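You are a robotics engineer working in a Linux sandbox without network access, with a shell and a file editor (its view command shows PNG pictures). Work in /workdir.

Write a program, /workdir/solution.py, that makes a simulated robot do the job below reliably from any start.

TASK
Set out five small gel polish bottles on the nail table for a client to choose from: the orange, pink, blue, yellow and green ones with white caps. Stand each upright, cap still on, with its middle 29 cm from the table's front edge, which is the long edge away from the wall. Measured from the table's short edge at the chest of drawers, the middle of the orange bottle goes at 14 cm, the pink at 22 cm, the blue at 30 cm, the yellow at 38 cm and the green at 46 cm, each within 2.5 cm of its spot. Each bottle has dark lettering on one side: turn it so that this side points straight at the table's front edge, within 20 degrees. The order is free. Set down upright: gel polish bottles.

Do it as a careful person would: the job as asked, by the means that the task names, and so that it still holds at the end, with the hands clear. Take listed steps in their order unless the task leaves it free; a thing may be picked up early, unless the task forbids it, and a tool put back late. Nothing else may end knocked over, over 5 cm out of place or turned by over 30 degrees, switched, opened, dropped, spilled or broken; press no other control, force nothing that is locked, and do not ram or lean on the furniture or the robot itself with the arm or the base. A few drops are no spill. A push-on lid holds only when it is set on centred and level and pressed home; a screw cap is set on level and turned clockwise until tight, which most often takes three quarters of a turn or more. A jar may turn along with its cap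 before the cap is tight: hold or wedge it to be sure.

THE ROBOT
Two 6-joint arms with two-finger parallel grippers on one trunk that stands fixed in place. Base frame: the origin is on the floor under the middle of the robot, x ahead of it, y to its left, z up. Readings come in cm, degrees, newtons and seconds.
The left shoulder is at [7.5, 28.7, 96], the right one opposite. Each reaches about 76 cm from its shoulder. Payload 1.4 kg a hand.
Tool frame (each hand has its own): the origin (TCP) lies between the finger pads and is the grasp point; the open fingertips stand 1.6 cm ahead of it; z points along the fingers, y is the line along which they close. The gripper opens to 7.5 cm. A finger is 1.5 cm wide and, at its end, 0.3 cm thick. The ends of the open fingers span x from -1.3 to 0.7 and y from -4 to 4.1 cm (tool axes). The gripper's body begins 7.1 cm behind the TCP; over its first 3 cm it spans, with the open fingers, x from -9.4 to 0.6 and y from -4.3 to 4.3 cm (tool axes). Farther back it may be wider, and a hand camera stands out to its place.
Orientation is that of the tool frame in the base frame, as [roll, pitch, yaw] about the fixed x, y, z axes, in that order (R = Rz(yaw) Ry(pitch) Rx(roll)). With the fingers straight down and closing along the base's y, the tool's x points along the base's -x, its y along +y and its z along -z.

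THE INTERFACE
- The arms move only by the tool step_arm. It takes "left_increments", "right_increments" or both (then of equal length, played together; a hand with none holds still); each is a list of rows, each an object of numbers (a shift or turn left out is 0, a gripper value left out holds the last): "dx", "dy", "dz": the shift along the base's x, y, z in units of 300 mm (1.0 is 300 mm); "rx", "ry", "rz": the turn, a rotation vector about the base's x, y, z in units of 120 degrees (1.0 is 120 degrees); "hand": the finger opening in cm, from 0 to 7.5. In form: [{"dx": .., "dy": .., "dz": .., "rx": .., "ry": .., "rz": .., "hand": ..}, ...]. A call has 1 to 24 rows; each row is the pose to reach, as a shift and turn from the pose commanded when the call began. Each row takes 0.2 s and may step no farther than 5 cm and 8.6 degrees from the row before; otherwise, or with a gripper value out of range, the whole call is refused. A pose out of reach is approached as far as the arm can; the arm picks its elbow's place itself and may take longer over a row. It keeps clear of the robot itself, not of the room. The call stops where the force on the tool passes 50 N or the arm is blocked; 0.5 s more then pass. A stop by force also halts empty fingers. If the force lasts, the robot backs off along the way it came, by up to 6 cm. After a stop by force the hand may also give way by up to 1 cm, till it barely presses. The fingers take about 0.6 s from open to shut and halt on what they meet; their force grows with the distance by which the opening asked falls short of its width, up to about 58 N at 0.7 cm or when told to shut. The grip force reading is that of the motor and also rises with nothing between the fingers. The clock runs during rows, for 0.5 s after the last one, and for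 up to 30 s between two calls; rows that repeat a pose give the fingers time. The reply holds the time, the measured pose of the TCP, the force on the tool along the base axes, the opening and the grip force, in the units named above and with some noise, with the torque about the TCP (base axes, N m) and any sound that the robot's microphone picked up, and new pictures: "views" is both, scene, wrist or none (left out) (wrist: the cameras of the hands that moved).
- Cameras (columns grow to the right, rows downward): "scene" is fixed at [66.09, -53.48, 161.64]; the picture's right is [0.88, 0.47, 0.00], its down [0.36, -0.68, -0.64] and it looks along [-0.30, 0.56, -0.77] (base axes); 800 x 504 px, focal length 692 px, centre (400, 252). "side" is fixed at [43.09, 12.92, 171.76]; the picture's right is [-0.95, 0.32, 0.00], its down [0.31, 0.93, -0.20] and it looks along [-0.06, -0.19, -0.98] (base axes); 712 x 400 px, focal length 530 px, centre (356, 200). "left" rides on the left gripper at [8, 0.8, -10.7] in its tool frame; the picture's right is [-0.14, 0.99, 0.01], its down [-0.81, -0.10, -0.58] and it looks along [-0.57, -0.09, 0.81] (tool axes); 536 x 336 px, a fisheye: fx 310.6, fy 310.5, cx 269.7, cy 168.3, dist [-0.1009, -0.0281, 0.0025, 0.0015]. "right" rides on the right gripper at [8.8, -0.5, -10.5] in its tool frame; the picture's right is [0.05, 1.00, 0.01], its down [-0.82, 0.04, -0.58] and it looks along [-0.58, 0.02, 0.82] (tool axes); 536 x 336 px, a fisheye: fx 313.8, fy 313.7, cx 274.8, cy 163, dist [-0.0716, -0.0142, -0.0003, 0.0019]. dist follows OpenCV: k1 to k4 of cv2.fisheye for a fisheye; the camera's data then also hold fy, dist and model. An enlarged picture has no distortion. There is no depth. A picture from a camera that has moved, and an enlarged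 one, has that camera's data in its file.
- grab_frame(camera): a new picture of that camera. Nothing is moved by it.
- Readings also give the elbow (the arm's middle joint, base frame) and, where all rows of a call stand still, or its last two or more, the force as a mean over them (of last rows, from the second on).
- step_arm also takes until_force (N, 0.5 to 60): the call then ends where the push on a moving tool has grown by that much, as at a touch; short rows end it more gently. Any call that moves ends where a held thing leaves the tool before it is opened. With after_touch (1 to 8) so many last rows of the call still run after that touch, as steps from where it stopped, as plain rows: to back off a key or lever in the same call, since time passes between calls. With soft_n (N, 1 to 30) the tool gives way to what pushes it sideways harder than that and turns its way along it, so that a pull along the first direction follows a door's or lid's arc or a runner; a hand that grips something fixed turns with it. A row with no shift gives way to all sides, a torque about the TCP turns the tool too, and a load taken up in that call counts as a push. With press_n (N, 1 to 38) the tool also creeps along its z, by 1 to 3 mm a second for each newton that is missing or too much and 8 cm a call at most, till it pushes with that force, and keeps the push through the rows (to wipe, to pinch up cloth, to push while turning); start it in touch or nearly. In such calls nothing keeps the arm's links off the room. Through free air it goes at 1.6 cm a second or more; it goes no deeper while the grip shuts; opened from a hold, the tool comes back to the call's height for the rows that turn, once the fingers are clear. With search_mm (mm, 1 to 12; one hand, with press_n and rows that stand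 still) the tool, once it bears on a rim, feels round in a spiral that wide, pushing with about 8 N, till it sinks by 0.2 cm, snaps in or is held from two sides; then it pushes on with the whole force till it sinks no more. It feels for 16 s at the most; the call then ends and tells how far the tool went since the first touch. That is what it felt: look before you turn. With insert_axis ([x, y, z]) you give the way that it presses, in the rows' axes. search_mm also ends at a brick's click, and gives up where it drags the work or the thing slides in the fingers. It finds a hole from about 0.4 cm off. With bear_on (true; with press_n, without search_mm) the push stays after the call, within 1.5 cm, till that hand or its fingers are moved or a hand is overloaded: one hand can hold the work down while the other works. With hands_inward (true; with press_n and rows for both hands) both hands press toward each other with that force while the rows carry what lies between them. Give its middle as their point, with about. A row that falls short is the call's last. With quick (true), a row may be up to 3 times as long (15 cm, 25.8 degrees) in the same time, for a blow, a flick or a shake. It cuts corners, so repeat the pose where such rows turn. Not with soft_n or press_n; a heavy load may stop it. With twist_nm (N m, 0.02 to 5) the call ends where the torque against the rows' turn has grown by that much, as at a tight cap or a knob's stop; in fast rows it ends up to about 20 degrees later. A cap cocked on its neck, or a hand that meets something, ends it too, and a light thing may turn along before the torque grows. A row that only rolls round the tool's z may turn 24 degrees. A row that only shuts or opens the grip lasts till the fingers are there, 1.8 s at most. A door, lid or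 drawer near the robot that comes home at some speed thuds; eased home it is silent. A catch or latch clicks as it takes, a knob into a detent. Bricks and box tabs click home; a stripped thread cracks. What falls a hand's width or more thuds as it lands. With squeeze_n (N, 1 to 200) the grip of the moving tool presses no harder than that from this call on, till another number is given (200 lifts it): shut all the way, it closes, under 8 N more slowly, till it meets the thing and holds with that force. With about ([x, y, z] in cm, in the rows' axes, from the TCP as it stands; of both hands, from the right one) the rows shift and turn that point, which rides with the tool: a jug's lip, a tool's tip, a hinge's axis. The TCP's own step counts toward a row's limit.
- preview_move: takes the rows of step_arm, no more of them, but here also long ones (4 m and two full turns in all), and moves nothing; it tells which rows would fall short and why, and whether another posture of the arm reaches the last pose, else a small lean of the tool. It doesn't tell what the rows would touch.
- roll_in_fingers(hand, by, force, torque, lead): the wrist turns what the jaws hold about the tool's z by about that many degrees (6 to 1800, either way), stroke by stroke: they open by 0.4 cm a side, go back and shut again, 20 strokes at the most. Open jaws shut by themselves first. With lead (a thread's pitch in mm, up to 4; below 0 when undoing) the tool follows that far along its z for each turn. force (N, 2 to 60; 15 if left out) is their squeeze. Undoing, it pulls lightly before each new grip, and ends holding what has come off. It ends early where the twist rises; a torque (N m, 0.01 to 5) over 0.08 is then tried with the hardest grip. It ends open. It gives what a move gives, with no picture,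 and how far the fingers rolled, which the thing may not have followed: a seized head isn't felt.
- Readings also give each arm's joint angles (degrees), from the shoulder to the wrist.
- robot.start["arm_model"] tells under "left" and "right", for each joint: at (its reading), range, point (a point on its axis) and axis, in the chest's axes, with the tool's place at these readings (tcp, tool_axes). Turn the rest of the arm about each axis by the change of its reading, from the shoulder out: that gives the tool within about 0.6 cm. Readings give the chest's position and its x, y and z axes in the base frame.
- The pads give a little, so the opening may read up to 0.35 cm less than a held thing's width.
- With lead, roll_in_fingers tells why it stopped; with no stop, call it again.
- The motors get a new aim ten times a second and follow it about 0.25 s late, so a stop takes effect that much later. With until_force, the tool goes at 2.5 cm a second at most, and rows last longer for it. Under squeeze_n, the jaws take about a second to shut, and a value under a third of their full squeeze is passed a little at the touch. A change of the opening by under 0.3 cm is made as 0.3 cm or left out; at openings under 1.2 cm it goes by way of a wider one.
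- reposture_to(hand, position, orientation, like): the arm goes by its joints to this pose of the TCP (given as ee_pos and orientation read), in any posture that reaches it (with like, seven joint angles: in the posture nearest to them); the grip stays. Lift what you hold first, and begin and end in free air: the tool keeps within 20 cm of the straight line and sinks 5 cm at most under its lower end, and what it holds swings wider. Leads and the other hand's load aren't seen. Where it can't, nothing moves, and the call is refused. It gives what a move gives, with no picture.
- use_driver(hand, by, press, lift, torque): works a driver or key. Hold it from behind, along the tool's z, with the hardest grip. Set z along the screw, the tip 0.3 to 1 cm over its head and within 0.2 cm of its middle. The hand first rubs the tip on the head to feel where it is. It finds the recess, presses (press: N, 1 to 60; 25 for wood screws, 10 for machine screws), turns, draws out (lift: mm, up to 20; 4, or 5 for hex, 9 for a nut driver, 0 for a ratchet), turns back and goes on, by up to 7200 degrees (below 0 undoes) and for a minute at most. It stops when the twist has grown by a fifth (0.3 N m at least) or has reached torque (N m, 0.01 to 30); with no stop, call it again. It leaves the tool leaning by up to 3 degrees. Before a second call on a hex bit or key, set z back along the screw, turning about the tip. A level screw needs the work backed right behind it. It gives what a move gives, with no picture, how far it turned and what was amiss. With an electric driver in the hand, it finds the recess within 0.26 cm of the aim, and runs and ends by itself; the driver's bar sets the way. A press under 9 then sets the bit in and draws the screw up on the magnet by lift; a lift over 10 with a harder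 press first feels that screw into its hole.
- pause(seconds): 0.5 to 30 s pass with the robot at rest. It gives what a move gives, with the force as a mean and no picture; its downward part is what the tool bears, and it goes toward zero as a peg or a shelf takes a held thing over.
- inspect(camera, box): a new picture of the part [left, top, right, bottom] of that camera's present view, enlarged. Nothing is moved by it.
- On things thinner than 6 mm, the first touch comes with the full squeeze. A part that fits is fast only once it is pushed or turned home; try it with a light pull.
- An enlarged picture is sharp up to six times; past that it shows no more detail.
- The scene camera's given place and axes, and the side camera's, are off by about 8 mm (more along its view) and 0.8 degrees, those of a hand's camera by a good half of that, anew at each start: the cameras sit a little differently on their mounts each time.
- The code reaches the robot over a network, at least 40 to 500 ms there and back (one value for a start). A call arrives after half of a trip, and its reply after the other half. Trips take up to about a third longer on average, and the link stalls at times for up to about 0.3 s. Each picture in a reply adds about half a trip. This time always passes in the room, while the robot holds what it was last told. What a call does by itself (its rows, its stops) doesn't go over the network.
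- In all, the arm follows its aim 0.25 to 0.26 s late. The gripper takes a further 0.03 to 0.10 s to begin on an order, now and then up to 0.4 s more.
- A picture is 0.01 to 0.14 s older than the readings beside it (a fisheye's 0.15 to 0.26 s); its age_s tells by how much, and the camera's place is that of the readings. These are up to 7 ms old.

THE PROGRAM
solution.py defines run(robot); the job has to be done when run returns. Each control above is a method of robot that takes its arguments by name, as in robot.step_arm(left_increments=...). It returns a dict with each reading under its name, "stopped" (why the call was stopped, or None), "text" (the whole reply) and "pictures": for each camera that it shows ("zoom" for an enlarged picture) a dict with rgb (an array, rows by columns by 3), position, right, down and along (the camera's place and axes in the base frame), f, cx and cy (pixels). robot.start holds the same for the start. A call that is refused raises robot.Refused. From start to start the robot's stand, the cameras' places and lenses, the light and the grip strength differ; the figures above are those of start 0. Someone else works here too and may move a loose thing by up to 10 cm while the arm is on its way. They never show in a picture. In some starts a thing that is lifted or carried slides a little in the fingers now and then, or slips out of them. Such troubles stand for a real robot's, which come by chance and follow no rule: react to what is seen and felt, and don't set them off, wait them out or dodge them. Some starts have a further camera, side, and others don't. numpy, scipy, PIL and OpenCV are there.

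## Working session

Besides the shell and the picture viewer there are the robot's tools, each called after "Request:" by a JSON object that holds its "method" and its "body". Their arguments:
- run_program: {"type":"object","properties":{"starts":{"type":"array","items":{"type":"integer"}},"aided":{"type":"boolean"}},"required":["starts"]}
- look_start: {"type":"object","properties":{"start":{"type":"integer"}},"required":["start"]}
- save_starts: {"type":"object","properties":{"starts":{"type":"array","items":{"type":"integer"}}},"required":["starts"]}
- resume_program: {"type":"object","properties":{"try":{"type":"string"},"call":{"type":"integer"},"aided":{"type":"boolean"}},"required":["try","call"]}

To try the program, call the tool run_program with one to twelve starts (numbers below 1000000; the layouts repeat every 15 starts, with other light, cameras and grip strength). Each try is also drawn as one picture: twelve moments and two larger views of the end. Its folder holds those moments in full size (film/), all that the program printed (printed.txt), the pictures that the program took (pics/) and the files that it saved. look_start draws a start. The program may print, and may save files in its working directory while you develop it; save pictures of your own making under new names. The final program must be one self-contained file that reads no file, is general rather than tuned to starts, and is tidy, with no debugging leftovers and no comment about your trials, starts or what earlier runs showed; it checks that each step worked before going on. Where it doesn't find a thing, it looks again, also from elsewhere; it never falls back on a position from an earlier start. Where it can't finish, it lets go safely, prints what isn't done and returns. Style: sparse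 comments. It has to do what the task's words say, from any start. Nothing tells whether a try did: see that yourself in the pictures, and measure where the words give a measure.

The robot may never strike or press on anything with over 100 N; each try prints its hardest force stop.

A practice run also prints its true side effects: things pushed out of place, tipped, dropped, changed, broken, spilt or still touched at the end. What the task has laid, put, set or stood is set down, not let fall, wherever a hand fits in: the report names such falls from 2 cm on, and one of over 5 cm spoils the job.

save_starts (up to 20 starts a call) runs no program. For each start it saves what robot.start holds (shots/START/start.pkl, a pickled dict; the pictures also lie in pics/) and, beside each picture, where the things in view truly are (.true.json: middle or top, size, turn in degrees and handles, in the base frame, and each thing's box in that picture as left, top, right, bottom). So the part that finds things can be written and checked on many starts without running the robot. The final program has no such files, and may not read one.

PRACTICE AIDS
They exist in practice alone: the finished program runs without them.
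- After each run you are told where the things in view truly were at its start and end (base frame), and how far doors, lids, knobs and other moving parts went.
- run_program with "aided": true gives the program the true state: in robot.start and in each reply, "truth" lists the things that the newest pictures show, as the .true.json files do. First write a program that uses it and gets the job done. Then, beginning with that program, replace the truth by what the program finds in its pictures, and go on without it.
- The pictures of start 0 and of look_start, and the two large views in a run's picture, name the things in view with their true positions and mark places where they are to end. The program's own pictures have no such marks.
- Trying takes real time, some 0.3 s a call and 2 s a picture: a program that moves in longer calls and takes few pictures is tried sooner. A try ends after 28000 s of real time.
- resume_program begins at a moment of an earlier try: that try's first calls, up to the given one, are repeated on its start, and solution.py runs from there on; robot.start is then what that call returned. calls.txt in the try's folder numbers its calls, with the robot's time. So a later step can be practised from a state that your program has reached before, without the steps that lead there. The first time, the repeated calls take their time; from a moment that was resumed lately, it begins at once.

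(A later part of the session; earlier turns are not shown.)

View /workdir/dev/v.png

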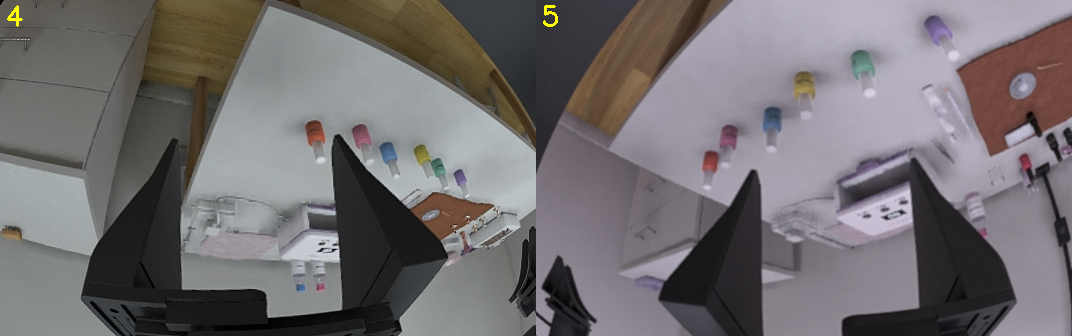

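```bash
cd /workdir && ls -la . src dev runs && cat build.sh && wc -l src/*.py
```

```text
.:
total 100
drwxr-xr-x  9 agent agent  4096 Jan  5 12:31 .
drwxr-xr-x 22 root  root   4096 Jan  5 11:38 ..
drwxr-xr-x  2 agent agent  4096 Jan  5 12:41 __pycache__
-rwxr-xr-x  1 agent agent   143 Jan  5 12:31 build.sh
drwxr-xr-x  2 agent agent  4096 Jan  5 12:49 dev
drwxr-xr-x  2 agent agent  4096 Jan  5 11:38 pics
drwxr-xr-x 11 agent agent  4096 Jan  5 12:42 runs
drwxr-xr-x 62 agent agent  4096 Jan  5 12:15 shots
-rw-r--r--  1 agent agent 53543 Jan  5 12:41 solution.py
drwxr-xr-x  2 agent agent  4096 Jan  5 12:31 src
drwxr-xr-x  3 agent agent  4096 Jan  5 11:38 start0

dev:
total 20096
drwxr-xr-x 2 agent agent    4096 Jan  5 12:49 .
drwxr-xr-x 9 agent agent    4096 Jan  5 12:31 ..
-rw-r--r-- 1 agent agent    1543 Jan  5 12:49 an.py
-rw-r--r-- 1 agent agent    1765 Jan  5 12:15 col.py
-rw-r--r-- 1 agent agent    1455 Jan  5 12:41 ev.py
-rw-r--r-- 1 agent agent    1019 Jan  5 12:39 fr.py
-rw-r--r-- 1 agent agent    1692 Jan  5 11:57 kin.py
-rw-r--r-- 1 agent agent    1102 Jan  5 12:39 lg.py
-rw-r--r-- 1 agent agent 2101162 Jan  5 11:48 m_left0.png
-rw-r--r-- 1 agent agent 2303745 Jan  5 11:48 m_left1.png
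-rw-r--r-- 1 agent agent 2174458 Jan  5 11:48 m_right0.png
-rw-r--r-- 1 agent agent 2104718 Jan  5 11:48 m_right1.png
-rw-r--r-- 1 agent agent 3252781 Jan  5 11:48 m_scene0.png
-rw-r--r-- 1 agent agent 3270415 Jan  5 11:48 m_scene1.png
-rw-r--r-- 1 agent agent 2353722 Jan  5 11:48 m_side0.png
-rw-r--r-- 1 agent agent 2474112 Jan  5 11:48 m_side1.png
-rw-r--r-- 1 agent agent     336 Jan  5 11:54 mm.py
-rw-r--r-- 1 agent agent     940 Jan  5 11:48 mont.py
-rw-r--r-- 1 agent agent    1600 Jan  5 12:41 prof.py
-rw-r--r-- 1 agent agent    3129 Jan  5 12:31 shim.py
-rw-r--r-- 1 agent agent     280 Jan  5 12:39 show.py
-rw-r--r-- 1 agent agent    2095 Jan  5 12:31 t1.py
-rw-r--r-- 1 agent agent     845 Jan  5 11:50 tr.py
-rw-r--r-- 1 agent agent  464123 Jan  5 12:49 v.png

runs:
total 44
drwxr-xr-x 11 agent agent 4096 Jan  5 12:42 .
drwxr-xr-x  9 agent agent 4096 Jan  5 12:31 ..
drwxr-xr-x  4 agent agent 4096 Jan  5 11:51 002_start0
drwxr-xr-x  4 agent agent 4096 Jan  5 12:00 003_start0
drwxr-xr-x  4 agent agent 4096 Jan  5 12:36 006_start0
drwxr-xr-x  4 agent agent 4096 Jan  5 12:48 007_start1
drwxr-xr-x  4 agent agent 4096 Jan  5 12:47 007_start2
drwxr-xr-x  4 agent agent 4096 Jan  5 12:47 007_start4
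drwxr-xr-x  4 agent agent 4096 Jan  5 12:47 007_start5
drwxr-xr-x  4 agent agent 4096 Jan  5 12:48 007_start6
drwxr-xr-x  4 agent agent 4096 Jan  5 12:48 007_start7

src:
total 68
drwxr-xr-x 2 agent agent  4096 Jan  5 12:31 .
drwxr-xr-x 9 agent agent  4096 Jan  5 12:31 ..
-rw-r--r-- 1 agent agent 16998 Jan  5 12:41 1_vision.py
-rw-r--r-- 1 agent agent  4576 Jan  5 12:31 2_reading.py
-rw-r--r-- 1 agent agent 11921 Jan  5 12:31 3_motion.py
-rw-r--r-- 1 agent agent 16919 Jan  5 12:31 4_job.py
#!/bin/sh
cd /workdir; cat src/1_vision.py src/2_reading.py src/3_motion.py src/4_job.py "$@" > solution.py; python3 -m py_compile solution.py
  404 src/1_vision.py
   95 src/2_reading.py
  282 src/3_motion.py
  356 src/4_job.py
 1137 total
```

```bash
cd /workdir && cat src/1_vision.py
```

```text
"""Sets out five gel polish bottles in a row, lettering toward the table's front edge.

Lengths are in cm, angles in degrees, places in the robot's base frame.
"""
import itertools
from dataclasses import dataclass, field

import cv2
import numpy as np
from scipy import ndimage
from scipy.optimize import least_squares
from scipy.spatial.transform import Rotation

FROM_FRONT_EDGE = 29.0
FROM_SHORT_EDGE = {"orange": 14.0, "pink": 22.0, "blue": 30.0, "yellow": 38.0, "green": 46.0}
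HUES = {"orange": 9, "pink": 341, "blue": 210, "yellow": 50, "green": 153, "purple": 266}

# A bottle of nominal size. The profile holds (height over the body's middle, radius).
PROFILE = np.array([[-1.77, 1.27], [-1.7, 1.31], [0.7, 1.41], [1.44, 1.36], [1.61, 1.28],
                    [1.77, 0.85]])
MIDDLE, RADIUS, HEIGHT, CAP_RADIUS = 1.8, 1.4, 7.0, 0.85

UP = np.array([0.0, 0.0, 1.0])
HANDS = ("left", "right")
FINGERTIP = (0.2, 0.15, 1.6)


# ---------------------------------------------------------------- geometry

def wrap(angle):
    return (angle + 180.0) % 360.0 - 180.0


def norm(vector):
    return np.linalg.norm(vector, axis=-1)


def unit(vector):
    return vector / norm(vector)[..., None]


def heading(azimuth):
    angle = np.radians(azimuth)
    return np.stack([np.cos(angle), np.sin(angle), np.zeros_like(angle)], axis=-1)


def azimuth_of(vector):
    return np.degrees(np.arctan2(vector[..., 1], vector[..., 0]))


def angle_between(a, b):
    return np.degrees(np.arccos(np.clip(unit(a) @ unit(b), -1, 1)))


def turn(vector):
    return cv2.Rodrigues(np.radians(np.asarray(vector, float)))[0]


def across(axis):
    """Two unit vectors that make a right-handed frame with the axis."""
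    first = unit(np.cross(np.eye(3)[np.argmin(np.abs(axis))], axis))
    return np.array([first, np.cross(axis, first)])


def on_level(origin, rays, height):
    return origin + rays * ((height - origin[2]) / np.minimum(rays[..., 2:], -1e-3))


@dataclass
class Table:
    corner: np.ndarray
    inward: float

    def point(self, back, along):
        return self.corner + back * heading(self.inward) + along * heading(self.inward + 90)

    def measure(self, points):
        """Distances from the front edge and from the short edge."""
        return (points - self.corner) @ heading(self.inward + np.array([0.0, 90.0])).T


# ---------------------------------------------------------------- pictures

class View:
    """A picture with its camera; colours are relative to the pale table top."""

    def __init__(self, camera, picture):
        self.camera = camera
        self.told_origin = np.array(picture["position"], float)
        self.told_axes = np.column_stack([picture[key] for key in ("right", "down", "along")])
        self.correct(np.zeros(6))
        self.focal = np.array([picture["f"], picture.get("fy", picture["f"])])
        self.centre = np.array([picture["cx"], picture["cy"]])
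        self.angles = np.linspace(0, 1.25, 1500)
        if picture.get("model") == "fisheye":
            bend = np.polyval([*picture["dist"][::-1], 1], self.angles ** 2)
            self.radii = np.maximum.accumulate(self.angles * bend)
        else:
            self.radii = np.tan(self.angles)

        rgb = np.asarray(picture["rgb"], np.float32)
        self.size = np.array(rgb.shape[1::-1])
        sample = rgb[::3, ::3].reshape(-1, 3)
        paleness = np.where(sample.max(1) < 250, sample.min(1), 0)
        white = np.median(sample[paleness >= np.percentile(paleness, 75)], axis=0)
        self.rgb = cv2.GaussianBlur(rgb, (0, 0), 0.8) / np.maximum(white, 1)
        self.hue, self.saturation, self.value = cv2.split(cv2.cvtColor(self.rgb, cv2.COLOR_RGB2HSV))

    def correct(self, error):
        """Moves the camera from its given place by a shift and a rotation vector."""
        self.error = np.array(error)
        self.origin = self.told_origin + error[:3]
        self.axes = turn(error[3:]) @ self.told_axes

    def local_rays(self, pixels):
        flat = (np.asarray(pixels, float) - self.centre) / self.focal + 1e-9
        angle = np.interp(norm(flat), self.radii, self.angles)[..., None]
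        return np.concatenate([unit(flat) * np.sin(angle), np.cos(angle)], axis=-1)

    def rays(self, pixels):
        return self.local_rays(pixels) @ self.axes.T

    def pixels(self, points):
        local = (points - self.origin) @ self.axes + 1e-9
        angle = np.arctan2(norm(local[..., :2]), local[..., 2])
        radius = np.interp(angle, self.angles, self.radii, right=10.0)[..., None]
        return self.centre + self.focal * unit(local[..., :2]) * radius

    def shows(self, pixels, margin=0):
        return ((pixels >= margin) & (pixels <= self.size - 1 - margin)).all(-1)


def sample(image, pixels):
    return cv2.remap(image, pixels.astype(np.float32), None, cv2.INTER_LINEAR,
                     borderMode=cv2.BORDER_REPLICATE)


def grow(mask, pixels):
    kernel = cv2.getStructuringElement(cv2.MORPH_ELLIPSE, (2 * pixels + 1,) * 2)
    return cv2.dilate(mask.astype(np.uint8), kernel) > 0


@dataclass
class Fit:
    middle: np.ndarray
    axis: np.ndarray
    misfit: float


@dataclass
class Outline:
    """A bottle's coloured body, as the planes through the camera that touch it."""
    view: View
    colour: str
    local_normals: np.ndarray
    whole: bool

    def gaps(self, axis, size):
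        normals = self.local_normals @ self.view.axes.T
        rise = normals @ axis
        lean = np.sqrt(np.maximum(1 - rise ** 2, 0))
        reach = (np.column_stack([rise, lean]) @ (PROFILE * size).T).max(1)
        weights = np.ones(len(reach))
        for _ in range(6):
            weighted = normals.T * weights
            offset = np.linalg.solve(weighted @ normals + 1e-12 * np.eye(3), -weighted @ reach)
            gaps = normals @ offset + reach
            noise = 0.02 + 0.3 * norm(offset) / self.view.focal[0]
            weights = 1 / (1 + (gaps / noise) ** 2)
        return self.view.origin + offset, gaps

    def fit(self, axis=UP, size=1.0):
        middle, gaps = self.gaps(axis, size)
        return Fit(middle, axis, np.abs(gaps).mean())

    def fit_leaning(self, axis, size):
        """The fit whose axis is free to lean away from the given one."""
        sideways = across(axis)

        def residuals(lean):
            return np.r_[self.gaps(unit(axis + lean @ sideways), size)[1], 0.05 * lean]

        lean = least_squares(residuals, np.zeros(2), loss="soft_l1", f_scale=0.02, max_nfev=20).x
        return self.fit(unit(axis + lean @ sideways), size)


def trace_outline(view, colour, window, seed):
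    hue, saturation, value = view.hue[window], view.saturation[window], view.value[window]
    own_hue = HUES[colour] + np.median(wrap(hue[seed] - HUES[colour]))
    if min(HUES, key=lambda name: abs(wrap(HUES[name] - own_hue))) != colour:
        return None
    off = np.radians(hue - own_hue)
    likeness = saturation * (np.cos(off) - 2.5 * np.maximum(np.abs(np.sin(off)) - 0.15, 0))
    likeness = np.clip(likeness / np.percentile(saturation[seed], 65), 0, 1) * (value > 0.22)
    zoom = int(np.clip(120 / np.sqrt(seed.sum()), 1, 4))
    inside = cv2.resize(likeness, None, fx=zoom, fy=zoom, interpolation=cv2.INTER_LINEAR) > 0.5
    labels, count = ndimage.label(grow(~grow(~inside, 2), 2))
    if count == 0:
        return None
    overlap = np.bincount(labels[::zoom, ::zoom][seed], minlength=count + 1)
    body = labels == 1 + np.argmax(overlap[1:])
    contour = max(cv2.findContours(body.astype(np.uint8), cv2.RETR_EXTERNAL,
                                   cv2.CHAIN_APPROX_NONE)[0], key=len)
    if body.sum() < 0.5 * cv2.contourArea(cv2.convexHull(contour)):
        return None
    pixels = (contour[:, 0] + 0.5) / zoom - 0.5 + [window[1].start, window[0].start]
    outward = unit(pixels - pixels.mean(0) + 1e-6)
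    rays = view.local_rays(pixels + outward * 0.5 / zoom)

    sight = unit(rays.mean(0))
    directions = heading(np.arange(0.0, 360.0, 5.0))[:, :2] @ across(sight)
    extents = (rays / (rays @ sight)[:, None]) @ directions.T
    touching = extents.argmax(0)
    beyond = pixels[touching] + 4 * outward[touching]
    free = view.shows(beyond) & (sample(view.value, beyond[None])[0] > 0.33)
    bare = free & (sample(view.saturation, beyond[None])[0] < 0.2)
    if bare.mean() < 0.5:
        return None
    normals = unit(directions - extents.max(0)[:, None] * sight)
    return Outline(view, colour, normals[free], free.mean() > 0.9)


def find_outlines(view, colour):
    """All patches of this colour that have about the shape of a bottle's body."""
    near_hue = np.abs(wrap(view.hue - HUES[colour])) < 22
    coloured = near_hue & (view.saturation > 0.15) & (view.value > 0.3)
    labels, _ = ndimage.label(grow(~grow(~coloured, 1), 1))
    outlines = []
    for label, box in enumerate(ndimage.find_objects(labels), 1):
        window = tuple(slice(max(part.start - 8, 0), part.stop + 8) for part in box)
        seed = labels[window] == label
        outline = trace_outline(view, colour, window, seed) if seed.sum() > 40 else None
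        if outline and outline.fit().misfit < 0.25:
            outlines.append(outline)
    return outlines


def table_top_mask(view, places):
    """The smooth pale area on which the bottles stand."""
    smooth = np.log(cv2.GaussianBlur(view.rgb, (0, 0), 0.9) + 0.1)
    slope = np.hypot(*np.gradient(smooth.mean(2)))
    flat = (slope < 0.014) & (view.saturation < 0.14) & (view.value > 0.45)
    labels, count = ndimage.label(~grow(~flat, 2))
    ring = heading(np.arange(0.0, 360.0, 20.0))
    pixels = view.pixels(np.concatenate([place + 4.5 * ring for place in places]))
    columns, rows = pixels[view.shows(pixels)].astype(int).T
    votes = np.bincount(labels[rows, columns], minlength=count + 1)
    votes[0] = 0
    return grow((votes > max(2, 0.2 * votes.max()))[labels], 2)


def strongest_line(points, inward, places):
    """Of the lines that have all places on their inner side, the one through most points."""
    best = np.zeros(len(points), bool)
    for normal in heading(inward + np.arange(-25, 25, 0.5)):
        depth = points @ normal
        ordered = np.sort(depth[depth < (places @ normal).min() - 0.5])
        if len(ordered):
            counts = np.searchsorted(ordered, ordered + 0.5) - np.arange(len(ordered))
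            if counts.max() > best.sum():
                best = np.abs(depth - ordered[counts.argmax()] - 0.25) <= 0.25
    return best


def find_edges(view, places):
    """Camera rays to points on the table's front edge (0) and on its short edge (1)."""
    height = places[0, 2]
    top = table_top_mask(view, places)
    rows, columns = np.nonzero(top & grow(~top, 1))
    pixels = np.column_stack([columns, rows]).astype(float)
    down, right = np.gradient(cv2.GaussianBlur(top.astype(np.float32), (0, 0), 3))
    outward = -unit(np.column_stack([right[rows, columns], down[rows, columns]]) + 1e-9)
    if len(pixels) < 50:
        return {}

    steps = np.arange(-1.0, 5.1, 0.25)
    strips = pixels[:, None] + steps[:, None] * outward[:, None]
    drop = -np.gradient(sample(view.rgb.min(2), strips), steps, axis=1)
    weights = np.maximum(drop - 0.6 * drop.max(1, keepdims=True), 0) + 1e-9
    pixels += outward * (weights @ steps / weights.sum(1))[:, None]
    points = on_level(view.origin, view.rays(pixels), height)
    sideways = outward[:, ::-1] * [1, -1]
    facing = azimuth_of(on_level(view.origin, view.rays(pixels + sideways), height) - points) + 90
    usable = (drop.max(1) > 0.012) & (norm(points - places.mean(0)) < 55) & view.shows(pixels, 6)
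    usable &= view.local_rays(pixels)[:, 2] > 0.55

    edges = {}
    for edge, inward in enumerate((0.0, 90.0)):
        chosen = points[usable & (np.abs(wrap(facing - inward)) < 35)]
        line = chosen[strongest_line(chosen, inward, places)]
        if len(line) < 40:
            continue
        middle = line.mean(0)
        direction = np.linalg.svd(line - middle, full_matrices=False)[2][0]
        ends = np.percentile((line - middle) @ direction, [5, 50, 95])
        if ends[-1] - ends[0] > 8:
            edges[edge] = unit(middle + ends[:, None] * direction - view.origin) @ view.axes
    return edges


# ---------------------------------------------------------------- mapping

@dataclass
class Sighting:
    """What one picture shows: outlines and camera rays by colour, and the table's edges."""
    view: View
    outlines: dict = field(default_factory=dict)
    rays: dict = field(default_factory=dict)
    edges: dict = field(default_factory=dict)

    def place(self, colour, height):
        return on_level(self.view.origin, self.view.axes @ self.rays[colour], height)


def sight(view, height=None):
    """Finds the bottles within the arms' range; the table's height is used where known."""
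    sighting = Sighting(view)
    feet = []
    for colour in HUES:
        found = []
        for outline in find_outlines(view, colour):
            fit = outline.fit()
            ray = fit.middle - view.origin
            place = fit.middle if height is None else on_level(view.origin, ray, height + MIDDLE)
            oddness = abs(np.log(norm(ray) / norm(place - view.origin)))
            if 15 < place[0] < 75 and abs(place[1]) < 60 and 50 < place[2] < 100 and oddness < 0.25:
                found.append((fit.misfit + oddness / 2, outline, ray, place))
        if found:
            _, outline, ray, place = min(found, key=lambda item: item[0])
            sighting.outlines[colour] = outline
            sighting.rays[colour] = unit(ray) @ view.axes
            feet.append(place[2] - MIDDLE)
    if feet:
        level = np.median(feet)
        places = [sighting.place(colour, level + MIDDLE) - MIDDLE * UP for colour in sighting.rays]
        sighting.edges = find_edges(view, np.array(places))
    return sighting


def rough_height(sightings):
    feet = [outline.fit().middle[2] - MIDDLE
            for sighting in sightings for outline in sighting.outlines.values()]
    return np.median(feet) if feet else None


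def rough_table(sightings, height):
    lines = [[on_level(s.view.origin, s.edges[edge] @ s.view.axes.T, height)
              for s in sightings if edge in s.edges] for edge in (0, 1)]
    if not all(lines):
        return None
    inward = np.median([wrap(2 * azimuth_of(line[-1] - line[0]) - 180) / 2 for line in lines[0]])
    table = Table(height * UP, inward)
    offsets = [np.median([table.measure(line[1])[edge] for line in lines[edge]]) for edge in (0, 1)]
    return Table(table.point(*offsets), inward)


def soften(errors):
    """Keeps a wrong detection from pulling much on a fit."""
    squared = np.sum(errors ** 2, axis=-1, keepdims=True) / 4 + 1e-12
    return errors * np.sqrt(np.log1p(squared) / squared)


def adjust(moments, table):
    """Fits the table, the bottles and the cameras' errors to all sightings at once.

    The sightings of one moment share the bottles' places. The views are left corrected.
    """
    cameras, bottles, links = {}, {}, []
    for moment, sightings in enumerate(moments):
        for s in sightings:
            key = (s.view.camera, moment if s.view.camera in HANDS else None)
            cameras.setdefault(key, len(cameras))
            for colour in s.rays:
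                place = s.place(colour, table.corner[2] + MIDDLE)
                bottles.setdefault((moment, colour), []).append(place[:2])
            seen = [list(bottles).index((moment, colour)) for colour in s.rays]
            doubt = np.array([[1.0 if o.whole else 4.0] for o in s.outlines.values()])
            links.append((s, cameras[key], seen, np.array(list(s.rays.values())), doubt))
    spread = np.ravel([[0.6] * 3 + [2.5] * 3 if camera in HANDS else [0.8] * 3 + [0.6] * 3
                       for camera, _ in cameras])
    first_bottle = 4 + len(spread)

    def residuals(values, noise):
        trial = Table(values[:3], values[3])
        errors = values[4:first_bottle]
        places = values[first_bottle:].reshape(-1, 2)
        parts = [errors / spread]
        for s, camera, seen, rays, doubt in links:
            view = s.view
            view.correct(errors[6 * camera:6 * camera + 6])
            if seen:
                found = on_level(view.origin, rays @ view.axes.T, values[2] + MIDDLE)[:, :2]
                parts.append(soften((found - places[seen]) / (noise * doubt)).ravel())
            for edge, edge_rays in s.edges.items():
                found = on_level(view.origin, edge_rays @ view.axes.T, values[2])
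                parts.append(soften(trial.measure(found)[:, edge] / (1.5 * noise)))
        return np.concatenate(parts)

    values = np.concatenate([table.corner, [table.inward], np.zeros(len(spread)),
                             *(np.median(places, axis=0) for places in bottles.values())])
    for noise in (1.0, 0.3, 0.08):
        values = least_squares(residuals, values, args=(noise,), ftol=1e-3, max_nfev=15).x
    residuals(values, 1.0)
    return Table(values[:3], values[3])
```

```bash
cd /workdir && cat src/2_reading.py src/3_motion.py
```

```text
# ---------------------------------------------------------------- close looks

def fit_size(outline, middle, axis=UP):
    """The bottle's size against the nominal one, given where it is."""
    origin = outline.view.origin
    return norm(middle - origin) / norm(outline.fit(axis).middle - origin)


def lying_axis(outlines):
    """The way the cap points if the outlines are those of a lying bottle, else None."""
    def misfit(axis):
        return sum(outline.fit(axis).misfit for outline in outlines)

    coarse = min(np.arange(0.0, 360.0, 10.0), key=lambda azimuth: misfit(heading(azimuth)))
    axis = min(heading(coarse + np.arange(-8.0, 9.0, 2.0)), key=misfit)
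    return axis if misfit(axis) < 0.8 * misfit(UP) else None


def unwrap_ink(view, fit, size, azimuths):
    """Where the body's wall bears dark print: rows are heights, columns the azimuths."""
    outward = heading(azimuths)
    outward = unit(outward - np.outer(outward @ fit.axis, fit.axis))
    heights = np.arange(-1.25, 0.95, 0.025)[:, None, None]
    wall = sample(view.value, view.pixels(fit.middle + size * (RADIUS * outward + heights * fit.axis)))
    ground = cv2.morphologyEx(wall, cv2.MORPH_CLOSE, np.ones((27, 5), np.uint8))
    ink = cv2.GaussianBlur(1 - wall / np.maximum(ground, 0.05), (0, 0), 0.7)
    return ink - np.median(ink)


def read_lettering(view, fit, size):
    """The azimuth to which the lettering points (None if unseen) and whether it is exact.

    All lines of print are centred on the label, so one that is seen from end to end gives
    the middle. Lines that run out of sight only give a guess.
    """
    limit, usual_half_width = 74, 42
    toward_camera = azimuth_of(view.origin - fit.middle)
    ink = unwrap_ink(view, fit, size, toward_camera + np.arange(-limit, limit + 1.0))
    printed = ink > 0.09
    spaced = np.pad(printed, ((0, 0), (20, 20))).astype(np.uint8)
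    joined = cv2.morphologyEx(spaced, cv2.MORPH_CLOSE, np.ones((1, 15), np.uint8))[:, 20:-20]
    labels, _ = ndimage.label(joined, np.ones((3, 3)))
    lines = [(columns.start - limit, columns.stop - 1 - limit)
             for label, (rows, columns) in enumerate(ndimage.find_objects(labels), 1)
             if 0 < rows.start < rows.stop - 4 < len(ink) - 4 and ink[labels == label].sum() > 6]
    if not lines:
        return None, False
    first, last = np.array(lines).T
    seen_first, seen_last = first > 10 - limit, last < limit - 10
    entire = seen_first & seen_last & (last - first > 22)
    if entire.any():
        middle = np.average((first + last)[entire] / 2, weights=(last - first)[entire])
        mirrored = np.clip(2 * middle - np.array([last.max(), first.min()]), -limit, limit)
        if (mirrored[0] > first.min() - 16) and (mirrored[1] < last.max() + 16):
            return toward_camera + middle, True
    if seen_first.all() == seen_last.all():
        return toward_camera + (first.min() + last.max()) / 2, False
    if seen_first.all():
        return toward_camera + first.min() + usual_half_width, False
    return toward_camera + last.max() - usual_half_width, False


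def find_fingertip(view, tip, along):
    """The pixel of the dark finger's end, which is expected near the given place."""
    expected, behind = view.pixels(np.array([tip, tip - 2 * along]))
    forward = unit(expected - behind)
    ahead, aside = np.mgrid[-55:35:0.25, -40:40:0.25]
    grid = expected + ahead[..., None] * forward + aside[..., None] * forward[::-1] * [1, -1]
    dark = (sample(view.value, grid) < 0.5) & (sample(view.saturation, grid) < 0.3)
    labels, count = ndimage.label(dark)
    rooted = np.bincount(labels[0], minlength=count + 1)[1:]
    if not rooted.any():
        return None
    finger = labels == 1 + rooted.argmax()
    end = ahead[finger].max()
    if end > 33 or np.ptp(aside[finger & (ahead > end - 8)]) > 16:
        return None
    return grid[finger & (ahead > end - 1.5)].mean(0)


def camera_shift(view, position, axes, width):
    """How far the hand's camera sits from its given place (tool axes), by the fingertips."""
    rows, sides = [], []
    for side in (-1, 1):
        tip = position + axes @ [FINGERTIP[0], side * (width / 2 + FINGERTIP[1]), FINGERTIP[2]]
        pixel = find_fingertip(view, tip, axes[:, 2])
        if pixel is None:
            return None
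        normals = across(view.rays(pixel))
        rows.append(normals @ axes)
        sides.append(normals @ (tip - view.origin))
    shift = np.linalg.lstsq(np.concatenate(rows), np.concatenate(sides), rcond=None)[0]
    return shift if norm(shift) < 1.8 else None


# ---------------------------------------------------------------- planning
# A pose is (x, y, z, azimuth, tilt): the fingers close level and lean from straight down
# toward the azimuth.

GRIP_HEIGHT = 5.6
OPENING = 4.6
LIFT = 1.3
CLEAR_HEIGHT = 10.8


@dataclass
class Bottle:
    middle: np.ndarray
    axis: np.ndarray
    facing: float = None
    exact: bool = False

    @property
    def upright(self):
        return self.axis[2] > 0.7

    def balls(self):
        shape = np.array([[-0.6, 1.6], [0.7, 1.6], [3.0, 1.0], [4.3, 1.05]])
        return np.column_stack([self.middle + shape[:, :1] * self.axis, shape[:, 1]])


@dataclass
class Move:
    side: str
    pick: np.ndarray
    place: np.ndarray
    lift: float
    detour: np.ndarray
    result: Bottle
    cost: float


def hand_axes(poses):
    ahead, tilt = heading(poses[..., 3]), np.radians(poses[..., 4:5])
    z = np.sin(tilt) * ahead - np.cos(tilt) * UP
    y = np.cross(UP, ahead)
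    return np.stack([np.cross(y, z), y, z], axis=-1)


def shifted(poses, shift):
    poses = np.array(poses, float)
    poses[..., :3] += shift
    return poses


def at_height(poses, height):
    return shifted(poses, (height - poses[..., 2:3]) * UP)


def hover(poses, table_height):
    """The pose above a grip from which the hand clears all bottles and sees this one."""
    return at_height(shifted(poses, -1.5 * heading(poses[..., 3])), table_height + CLEAR_HEIGHT)


def carry_route(pick, place, lift, detour):
    height = np.maximum(pick[..., 2:3], place[..., 2:3]) + lift
    start, end = at_height(pick, height), at_height(place, height)
    return [start, shifted((start + end) / 2, detour), end]


def along_route(route, steps):
    return np.concatenate([np.linspace(a, b, steps) for a, b in zip(route, route[1:])])


def reach_margin(side, poses):
    """How far the poses lie inside the arm's range: in cm of stretch, or 4 degrees of a joint."""
    upper_arm, forearm, elbow_bend, wrist_link = 26.4, 25.22, 13.8, 7.4
    axes = hand_axes(poses)
    base = np.array([6.0, 30.0 if side == "left" else -30.0, 96.0])
    wrist = poses[..., :3] + axes @ [-4.4, 0.0, -16.63] - base
    outward = unit(wrist * [1, 1, 0])
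    x, z = axes[..., 0], axes[..., 2]
    pitch = np.arctan2(np.sum(z * outward, -1), z[..., 2]) % (2 * np.pi)
    swing = np.degrees(np.arcsin(np.sum(z * np.cross(UP, outward), -1)))
    hinge = np.sin(pitch)[..., None] * UP - np.cos(pitch)[..., None] * outward
    roll = np.degrees(np.arccos(np.clip(-np.sum(hinge * x, -1), -1, 1)))
    out = norm(wrist[..., :2]) - 2.0 - wrist_link * np.sin(pitch)
    rise = wrist[..., 2] - wrist_link * np.cos(pitch)
    stretch = np.hypot(out, rise)
    cosine = (stretch ** 2 - upper_arm ** 2 - forearm ** 2) / (2 * upper_arm * forearm)
    bend = np.arccos(np.clip(cosine, -1, 1))
    shoulder = np.arctan2(out, rise) - np.arctan2(forearm * np.sin(bend),
                                                  upper_arm + forearm * np.cos(bend))
    joints = [88 - np.abs(np.degrees(pitch - shoulder - bend)), 75 - np.abs(swing), 118 - roll,
              165 - elbow_bend - np.degrees(bend)]
    return np.minimum(upper_arm + forearm - stretch, np.min(joints, axis=0) / 4)


def hand_balls():
    """Balls (x, y, z, radius in the tool frame) that cover the open hand and its camera."""
    half = OPENING / 2
    one_side = np.array([[-0.3, half + 0.1, 0.9, 0.7], [-0.3, half + 0.2, -0.6, 1.0],
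                         [-0.8, half + 0.8, -2.6, 1.6], [-1.2, half + 1.8, -5.2, 2.2],
                         [-4.5, half + 1.0, -6.0, 2.4], [-8.0, 3.0, -8.3, 2.0]])
    camera = [[8.6, 0.0, -10.8, 2.2], [5.0, 0.0, -11.2, 1.3], [2.0, 0.0, -11.5, 1.3]]
    return np.concatenate([one_side, one_side * [1, -1, 1, 1], camera])


def hand_clearance(poses, obstacles, table_height):
    """The least gap from the hand to the obstacles, the table top and the robot's trunk."""
    balls = hand_balls()
    centres = poses[..., None, :3] + np.einsum("...ij,kj->...ki", hand_axes(poses), balls[:, :3])
    gaps = np.where(balls[:, 2] < -4, centres[..., 2] - table_height, np.inf)
    gaps = np.minimum(gaps, np.maximum(centres[..., 0] - 15.0, centres[..., 2] - 94.0))
    for obstacle in obstacles:
        gaps = np.minimum(gaps, norm(centres - obstacle[:3]) - obstacle[3])
    angular_doubt = 0.06 * norm(balls[:, :3])
    return (gaps - balls[:, 3] - angular_doubt).min(-1)


def grip_point(bottle, size):
    point = bottle.middle + size * (GRIP_HEIGHT - MIDDLE) * bottle.axis
    return point if bottle.upright else point + 0.8 * UP


def grip_choices(bottle, result, size):
    """All pairs of poses that take the bottle by its cap and leave it as in the result."""
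    if bottle.upright:
        spin = wrap(result.facing - bottle.facing)
        spins = {spin, spin - np.sign(spin) * 360} if abs(spin) > 150 else {spin}
        angles = [(a, t, a + s, t) for a in range(-150, 151, 5) for t in range(10, 51, 5) for s in spins]
    else:
        cap = azimuth_of(bottle.axis)
        if result.upright:
            angles = [(wrap(cap + flip), sign * t, a, sign * (t - 90)) for a in range(-170, 171, 10)
                      for t in (35, 40, 45) for flip, sign in ((180, 1), (0, -1))]
        else:
            spin = wrap(azimuth_of(result.axis) - cap)
            angles = [(wrap(cap + flip), t, wrap(cap + flip) + spin, t)
                      for flip in (0, 180) for t in range(-20, 41, 5)]
    angles = np.array(angles, float)
    return [np.column_stack([np.tile(grip_point(state, size), (len(angles), 1)), part])
            for state, part in ((bottle, angles[:, :2]), (result, angles[:, 2:]))]


def plan_move(bottle, result, others, table_height, size):
    """The easiest single pick and place that gives the result, or None."""
    obstacles = np.reshape([other.balls() for other in others], (-1, 4))

    def load_gap(poses):
        gaps = norm(poses[..., None, :2] - obstacles[:, :2]) - obstacles[:, 3]
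        return gaps.min(initial=np.inf) - (RADIUS if bottle.upright else GRIP_HEIGHT)

    all_picks, all_places = grip_choices(bottle, result, size)
    if load_gap(all_places[0]) < 1.2:
        return None
    aside = heading(azimuth_of(result.middle - bottle.middle) + 90)
    routes = [(LIFT, bow * aside) for bow in (0, 3, -3, 6, -6)] + [(HEIGHT + 2, 0 * aside)]
    moves = []
    for (lift, detour), side in itertools.product(routes, HANDS):
        route_cost = 0.3 * norm(detour) + lift - LIFT
        if any(move.cost < route_cost for move in moves):
            continue
        track = along_route(carry_route(all_picks[0], all_places[0], lift, detour), 12)
        if lift < HEIGHT and load_gap(track) < min(1.5, load_gap(track[[0, -1]]) - 0.1):
            continue
        fits = np.minimum(reach_margin(side, all_picks), reach_margin(side, all_places)) > 1.5
        if not fits.any():
            continue
        picks, places = all_picks[fits], all_places[fits]
        poses = np.concatenate([along_route([hover(picks, table_height), picks], 4),
                                along_route(carry_route(picks, places, lift, detour), 8),
                                along_route([places, hover(places, table_height)], 4)])
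        margin = reach_margin(side, poses).min(0)
        gap = hand_clearance(poses, obstacles, table_height).min(0)
        cost = (route_cost + 0.6 * np.maximum(5 - margin, 0) + 1.5 * np.maximum(2.5 - gap, 0)
                + np.abs(picks[:, 4] - 25) / 25 + (np.abs(picks[:, 3]) + 2 * np.abs(places[:, 3])) / 120)
        cost[(margin < 1.5) | (gap < 0.3)] = np.inf
        best = cost.argmin()
        if np.isfinite(cost[best]):
            moves.append(Move(side, picks[best], places[best], lift, detour, result, cost[best]))
    return min(moves, key=lambda move: move.cost, default=None)


# ---------------------------------------------------------------- the robot

class Setback(Exception):
    """A step did not work; the job goes on with a new look at the table."""


class Arm:
    """One arm, steered by the difference between the wanted pose and its readings."""

    def __init__(self, robot, side, readings):
        self.robot, self.side, self.readings = robot, side, readings
        view = View(side, readings["pictures"][side])
        self.mount = (view.origin - self.position) @ self.axes, self.axes.T @ view.axes
        self.camera_shifts = []

    @property
    def position(self):
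        return np.array(self.readings[f"{self.side}_ee_pos"], float)

    @property
    def axes(self):
        angles = self.readings[f"{self.side}_orientation"]
        return Rotation.from_euler("xyz", angles, degrees=True).as_matrix()

    @property
    def width(self):
        return self.readings[f"{self.side}_width"]

    @property
    def pose(self):
        _, y, z = self.axes.T
        azimuth = wrap(azimuth_of(y) - 90)
        return np.r_[self.position, azimuth, np.degrees(np.arctan2(z @ heading(azimuth), -z[2]))]

    @property
    def camera_error(self):
        shift = np.median(self.camera_shifts, axis=0) if self.camera_shifts else np.zeros(3)
        return np.r_[self.axes @ shift, 0, 0, 0]

    def place_camera(self, view):
        view.origin = self.position + self.axes @ self.mount[0]
        view.axes = self.axes @ self.mount[1]

    def steps_to(self, poses):
        turns = Rotation.from_matrix(hand_axes(poses) @ self.axes.T).as_rotvec(degrees=True)
        return np.column_stack([poses[:, :3] - self.position, turns])

    def rows(self, steps, **extra):
        scaled = np.asarray(steps, float) / [30, 30, 30, 120, 120, 120]
        names = ("dx", "dy", "dz", "rx", "ry", "rz")
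        return {f"{self.side}_increments": [dict(zip(names, row), **extra) for row in scaled.tolist()]}

    def play(self, rows, **options):
        reply = self.robot.step_arm(**rows, **options)
        self.readings.update(reply)
        if reply["stopped"]:
            raise Setback(f"the {self.side} arm stopped: {reply['stopped']}")

    def can_follow(self, route):
        reply = self.robot.preview_move(**self.rows(self.steps_to(along_route(route, 3))))
        return "would fall short" not in reply["text"]

    def move(self, goal, pace=3.0, leg=60.0):
        """Goes to the pose at so many cm a row, checking the readings after each leg."""
        def rows_between(a, b):
            return int(np.ceil(max(norm((b - a)[:3]) / pace, norm((b - a)[3:]) / 6, 1)))

        start = self.pose
        legs = int(np.ceil(max(norm((goal - start)[:3]) / leg, rows_between(start, goal) / 18)))
        for end in np.linspace(start, goal, legs + 1)[1:]:
            count = int(np.clip(rows_between(self.pose, end), 2, 23))
            steps = self.steps_to(np.linspace(self.pose, end, count + 1))
            steps -= np.linspace(1, 0, count + 1)[:, None] * steps[0]
            self.play(self.rows([*steps[1:], steps[-1]]))

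    def settle(self, goal, within, tries=3):
        for _ in range(tries):
            if norm(goal[:3] - self.position) > within:
                self.move(goal, pace=1.0)

    def open(self, width):
        self.play(self.rows(np.zeros((2, 6)), hand=width))

    def shut(self):
        self.play(self.rows(np.zeros((6, 6)), hand=0.0), squeeze_n=20)

    def lower_to_touch(self, goal):
        """Sinks toward the pose and on, till the height stops following the command."""
        stalled = 0.0
        for _ in range(30):
            before = self.position[2]
            sink = float(np.clip(0.6 * (before - goal[2] - 0.3), 0.35, 2.0))
            step = 0.6 * self.steps_to(goal[None])[0]
            step[2] = -sink
            self.play(self.rows([step / 2, step, step]))
            stalled = stalled + sink if before - self.position[2] < 0.35 * sink else 0.0
            near = self.position[2] < goal[2] + 0.6
            if stalled > (0.6 if near else 3.0):
                return
            if self.position[2] < goal[2] - 1.8:
                return
```

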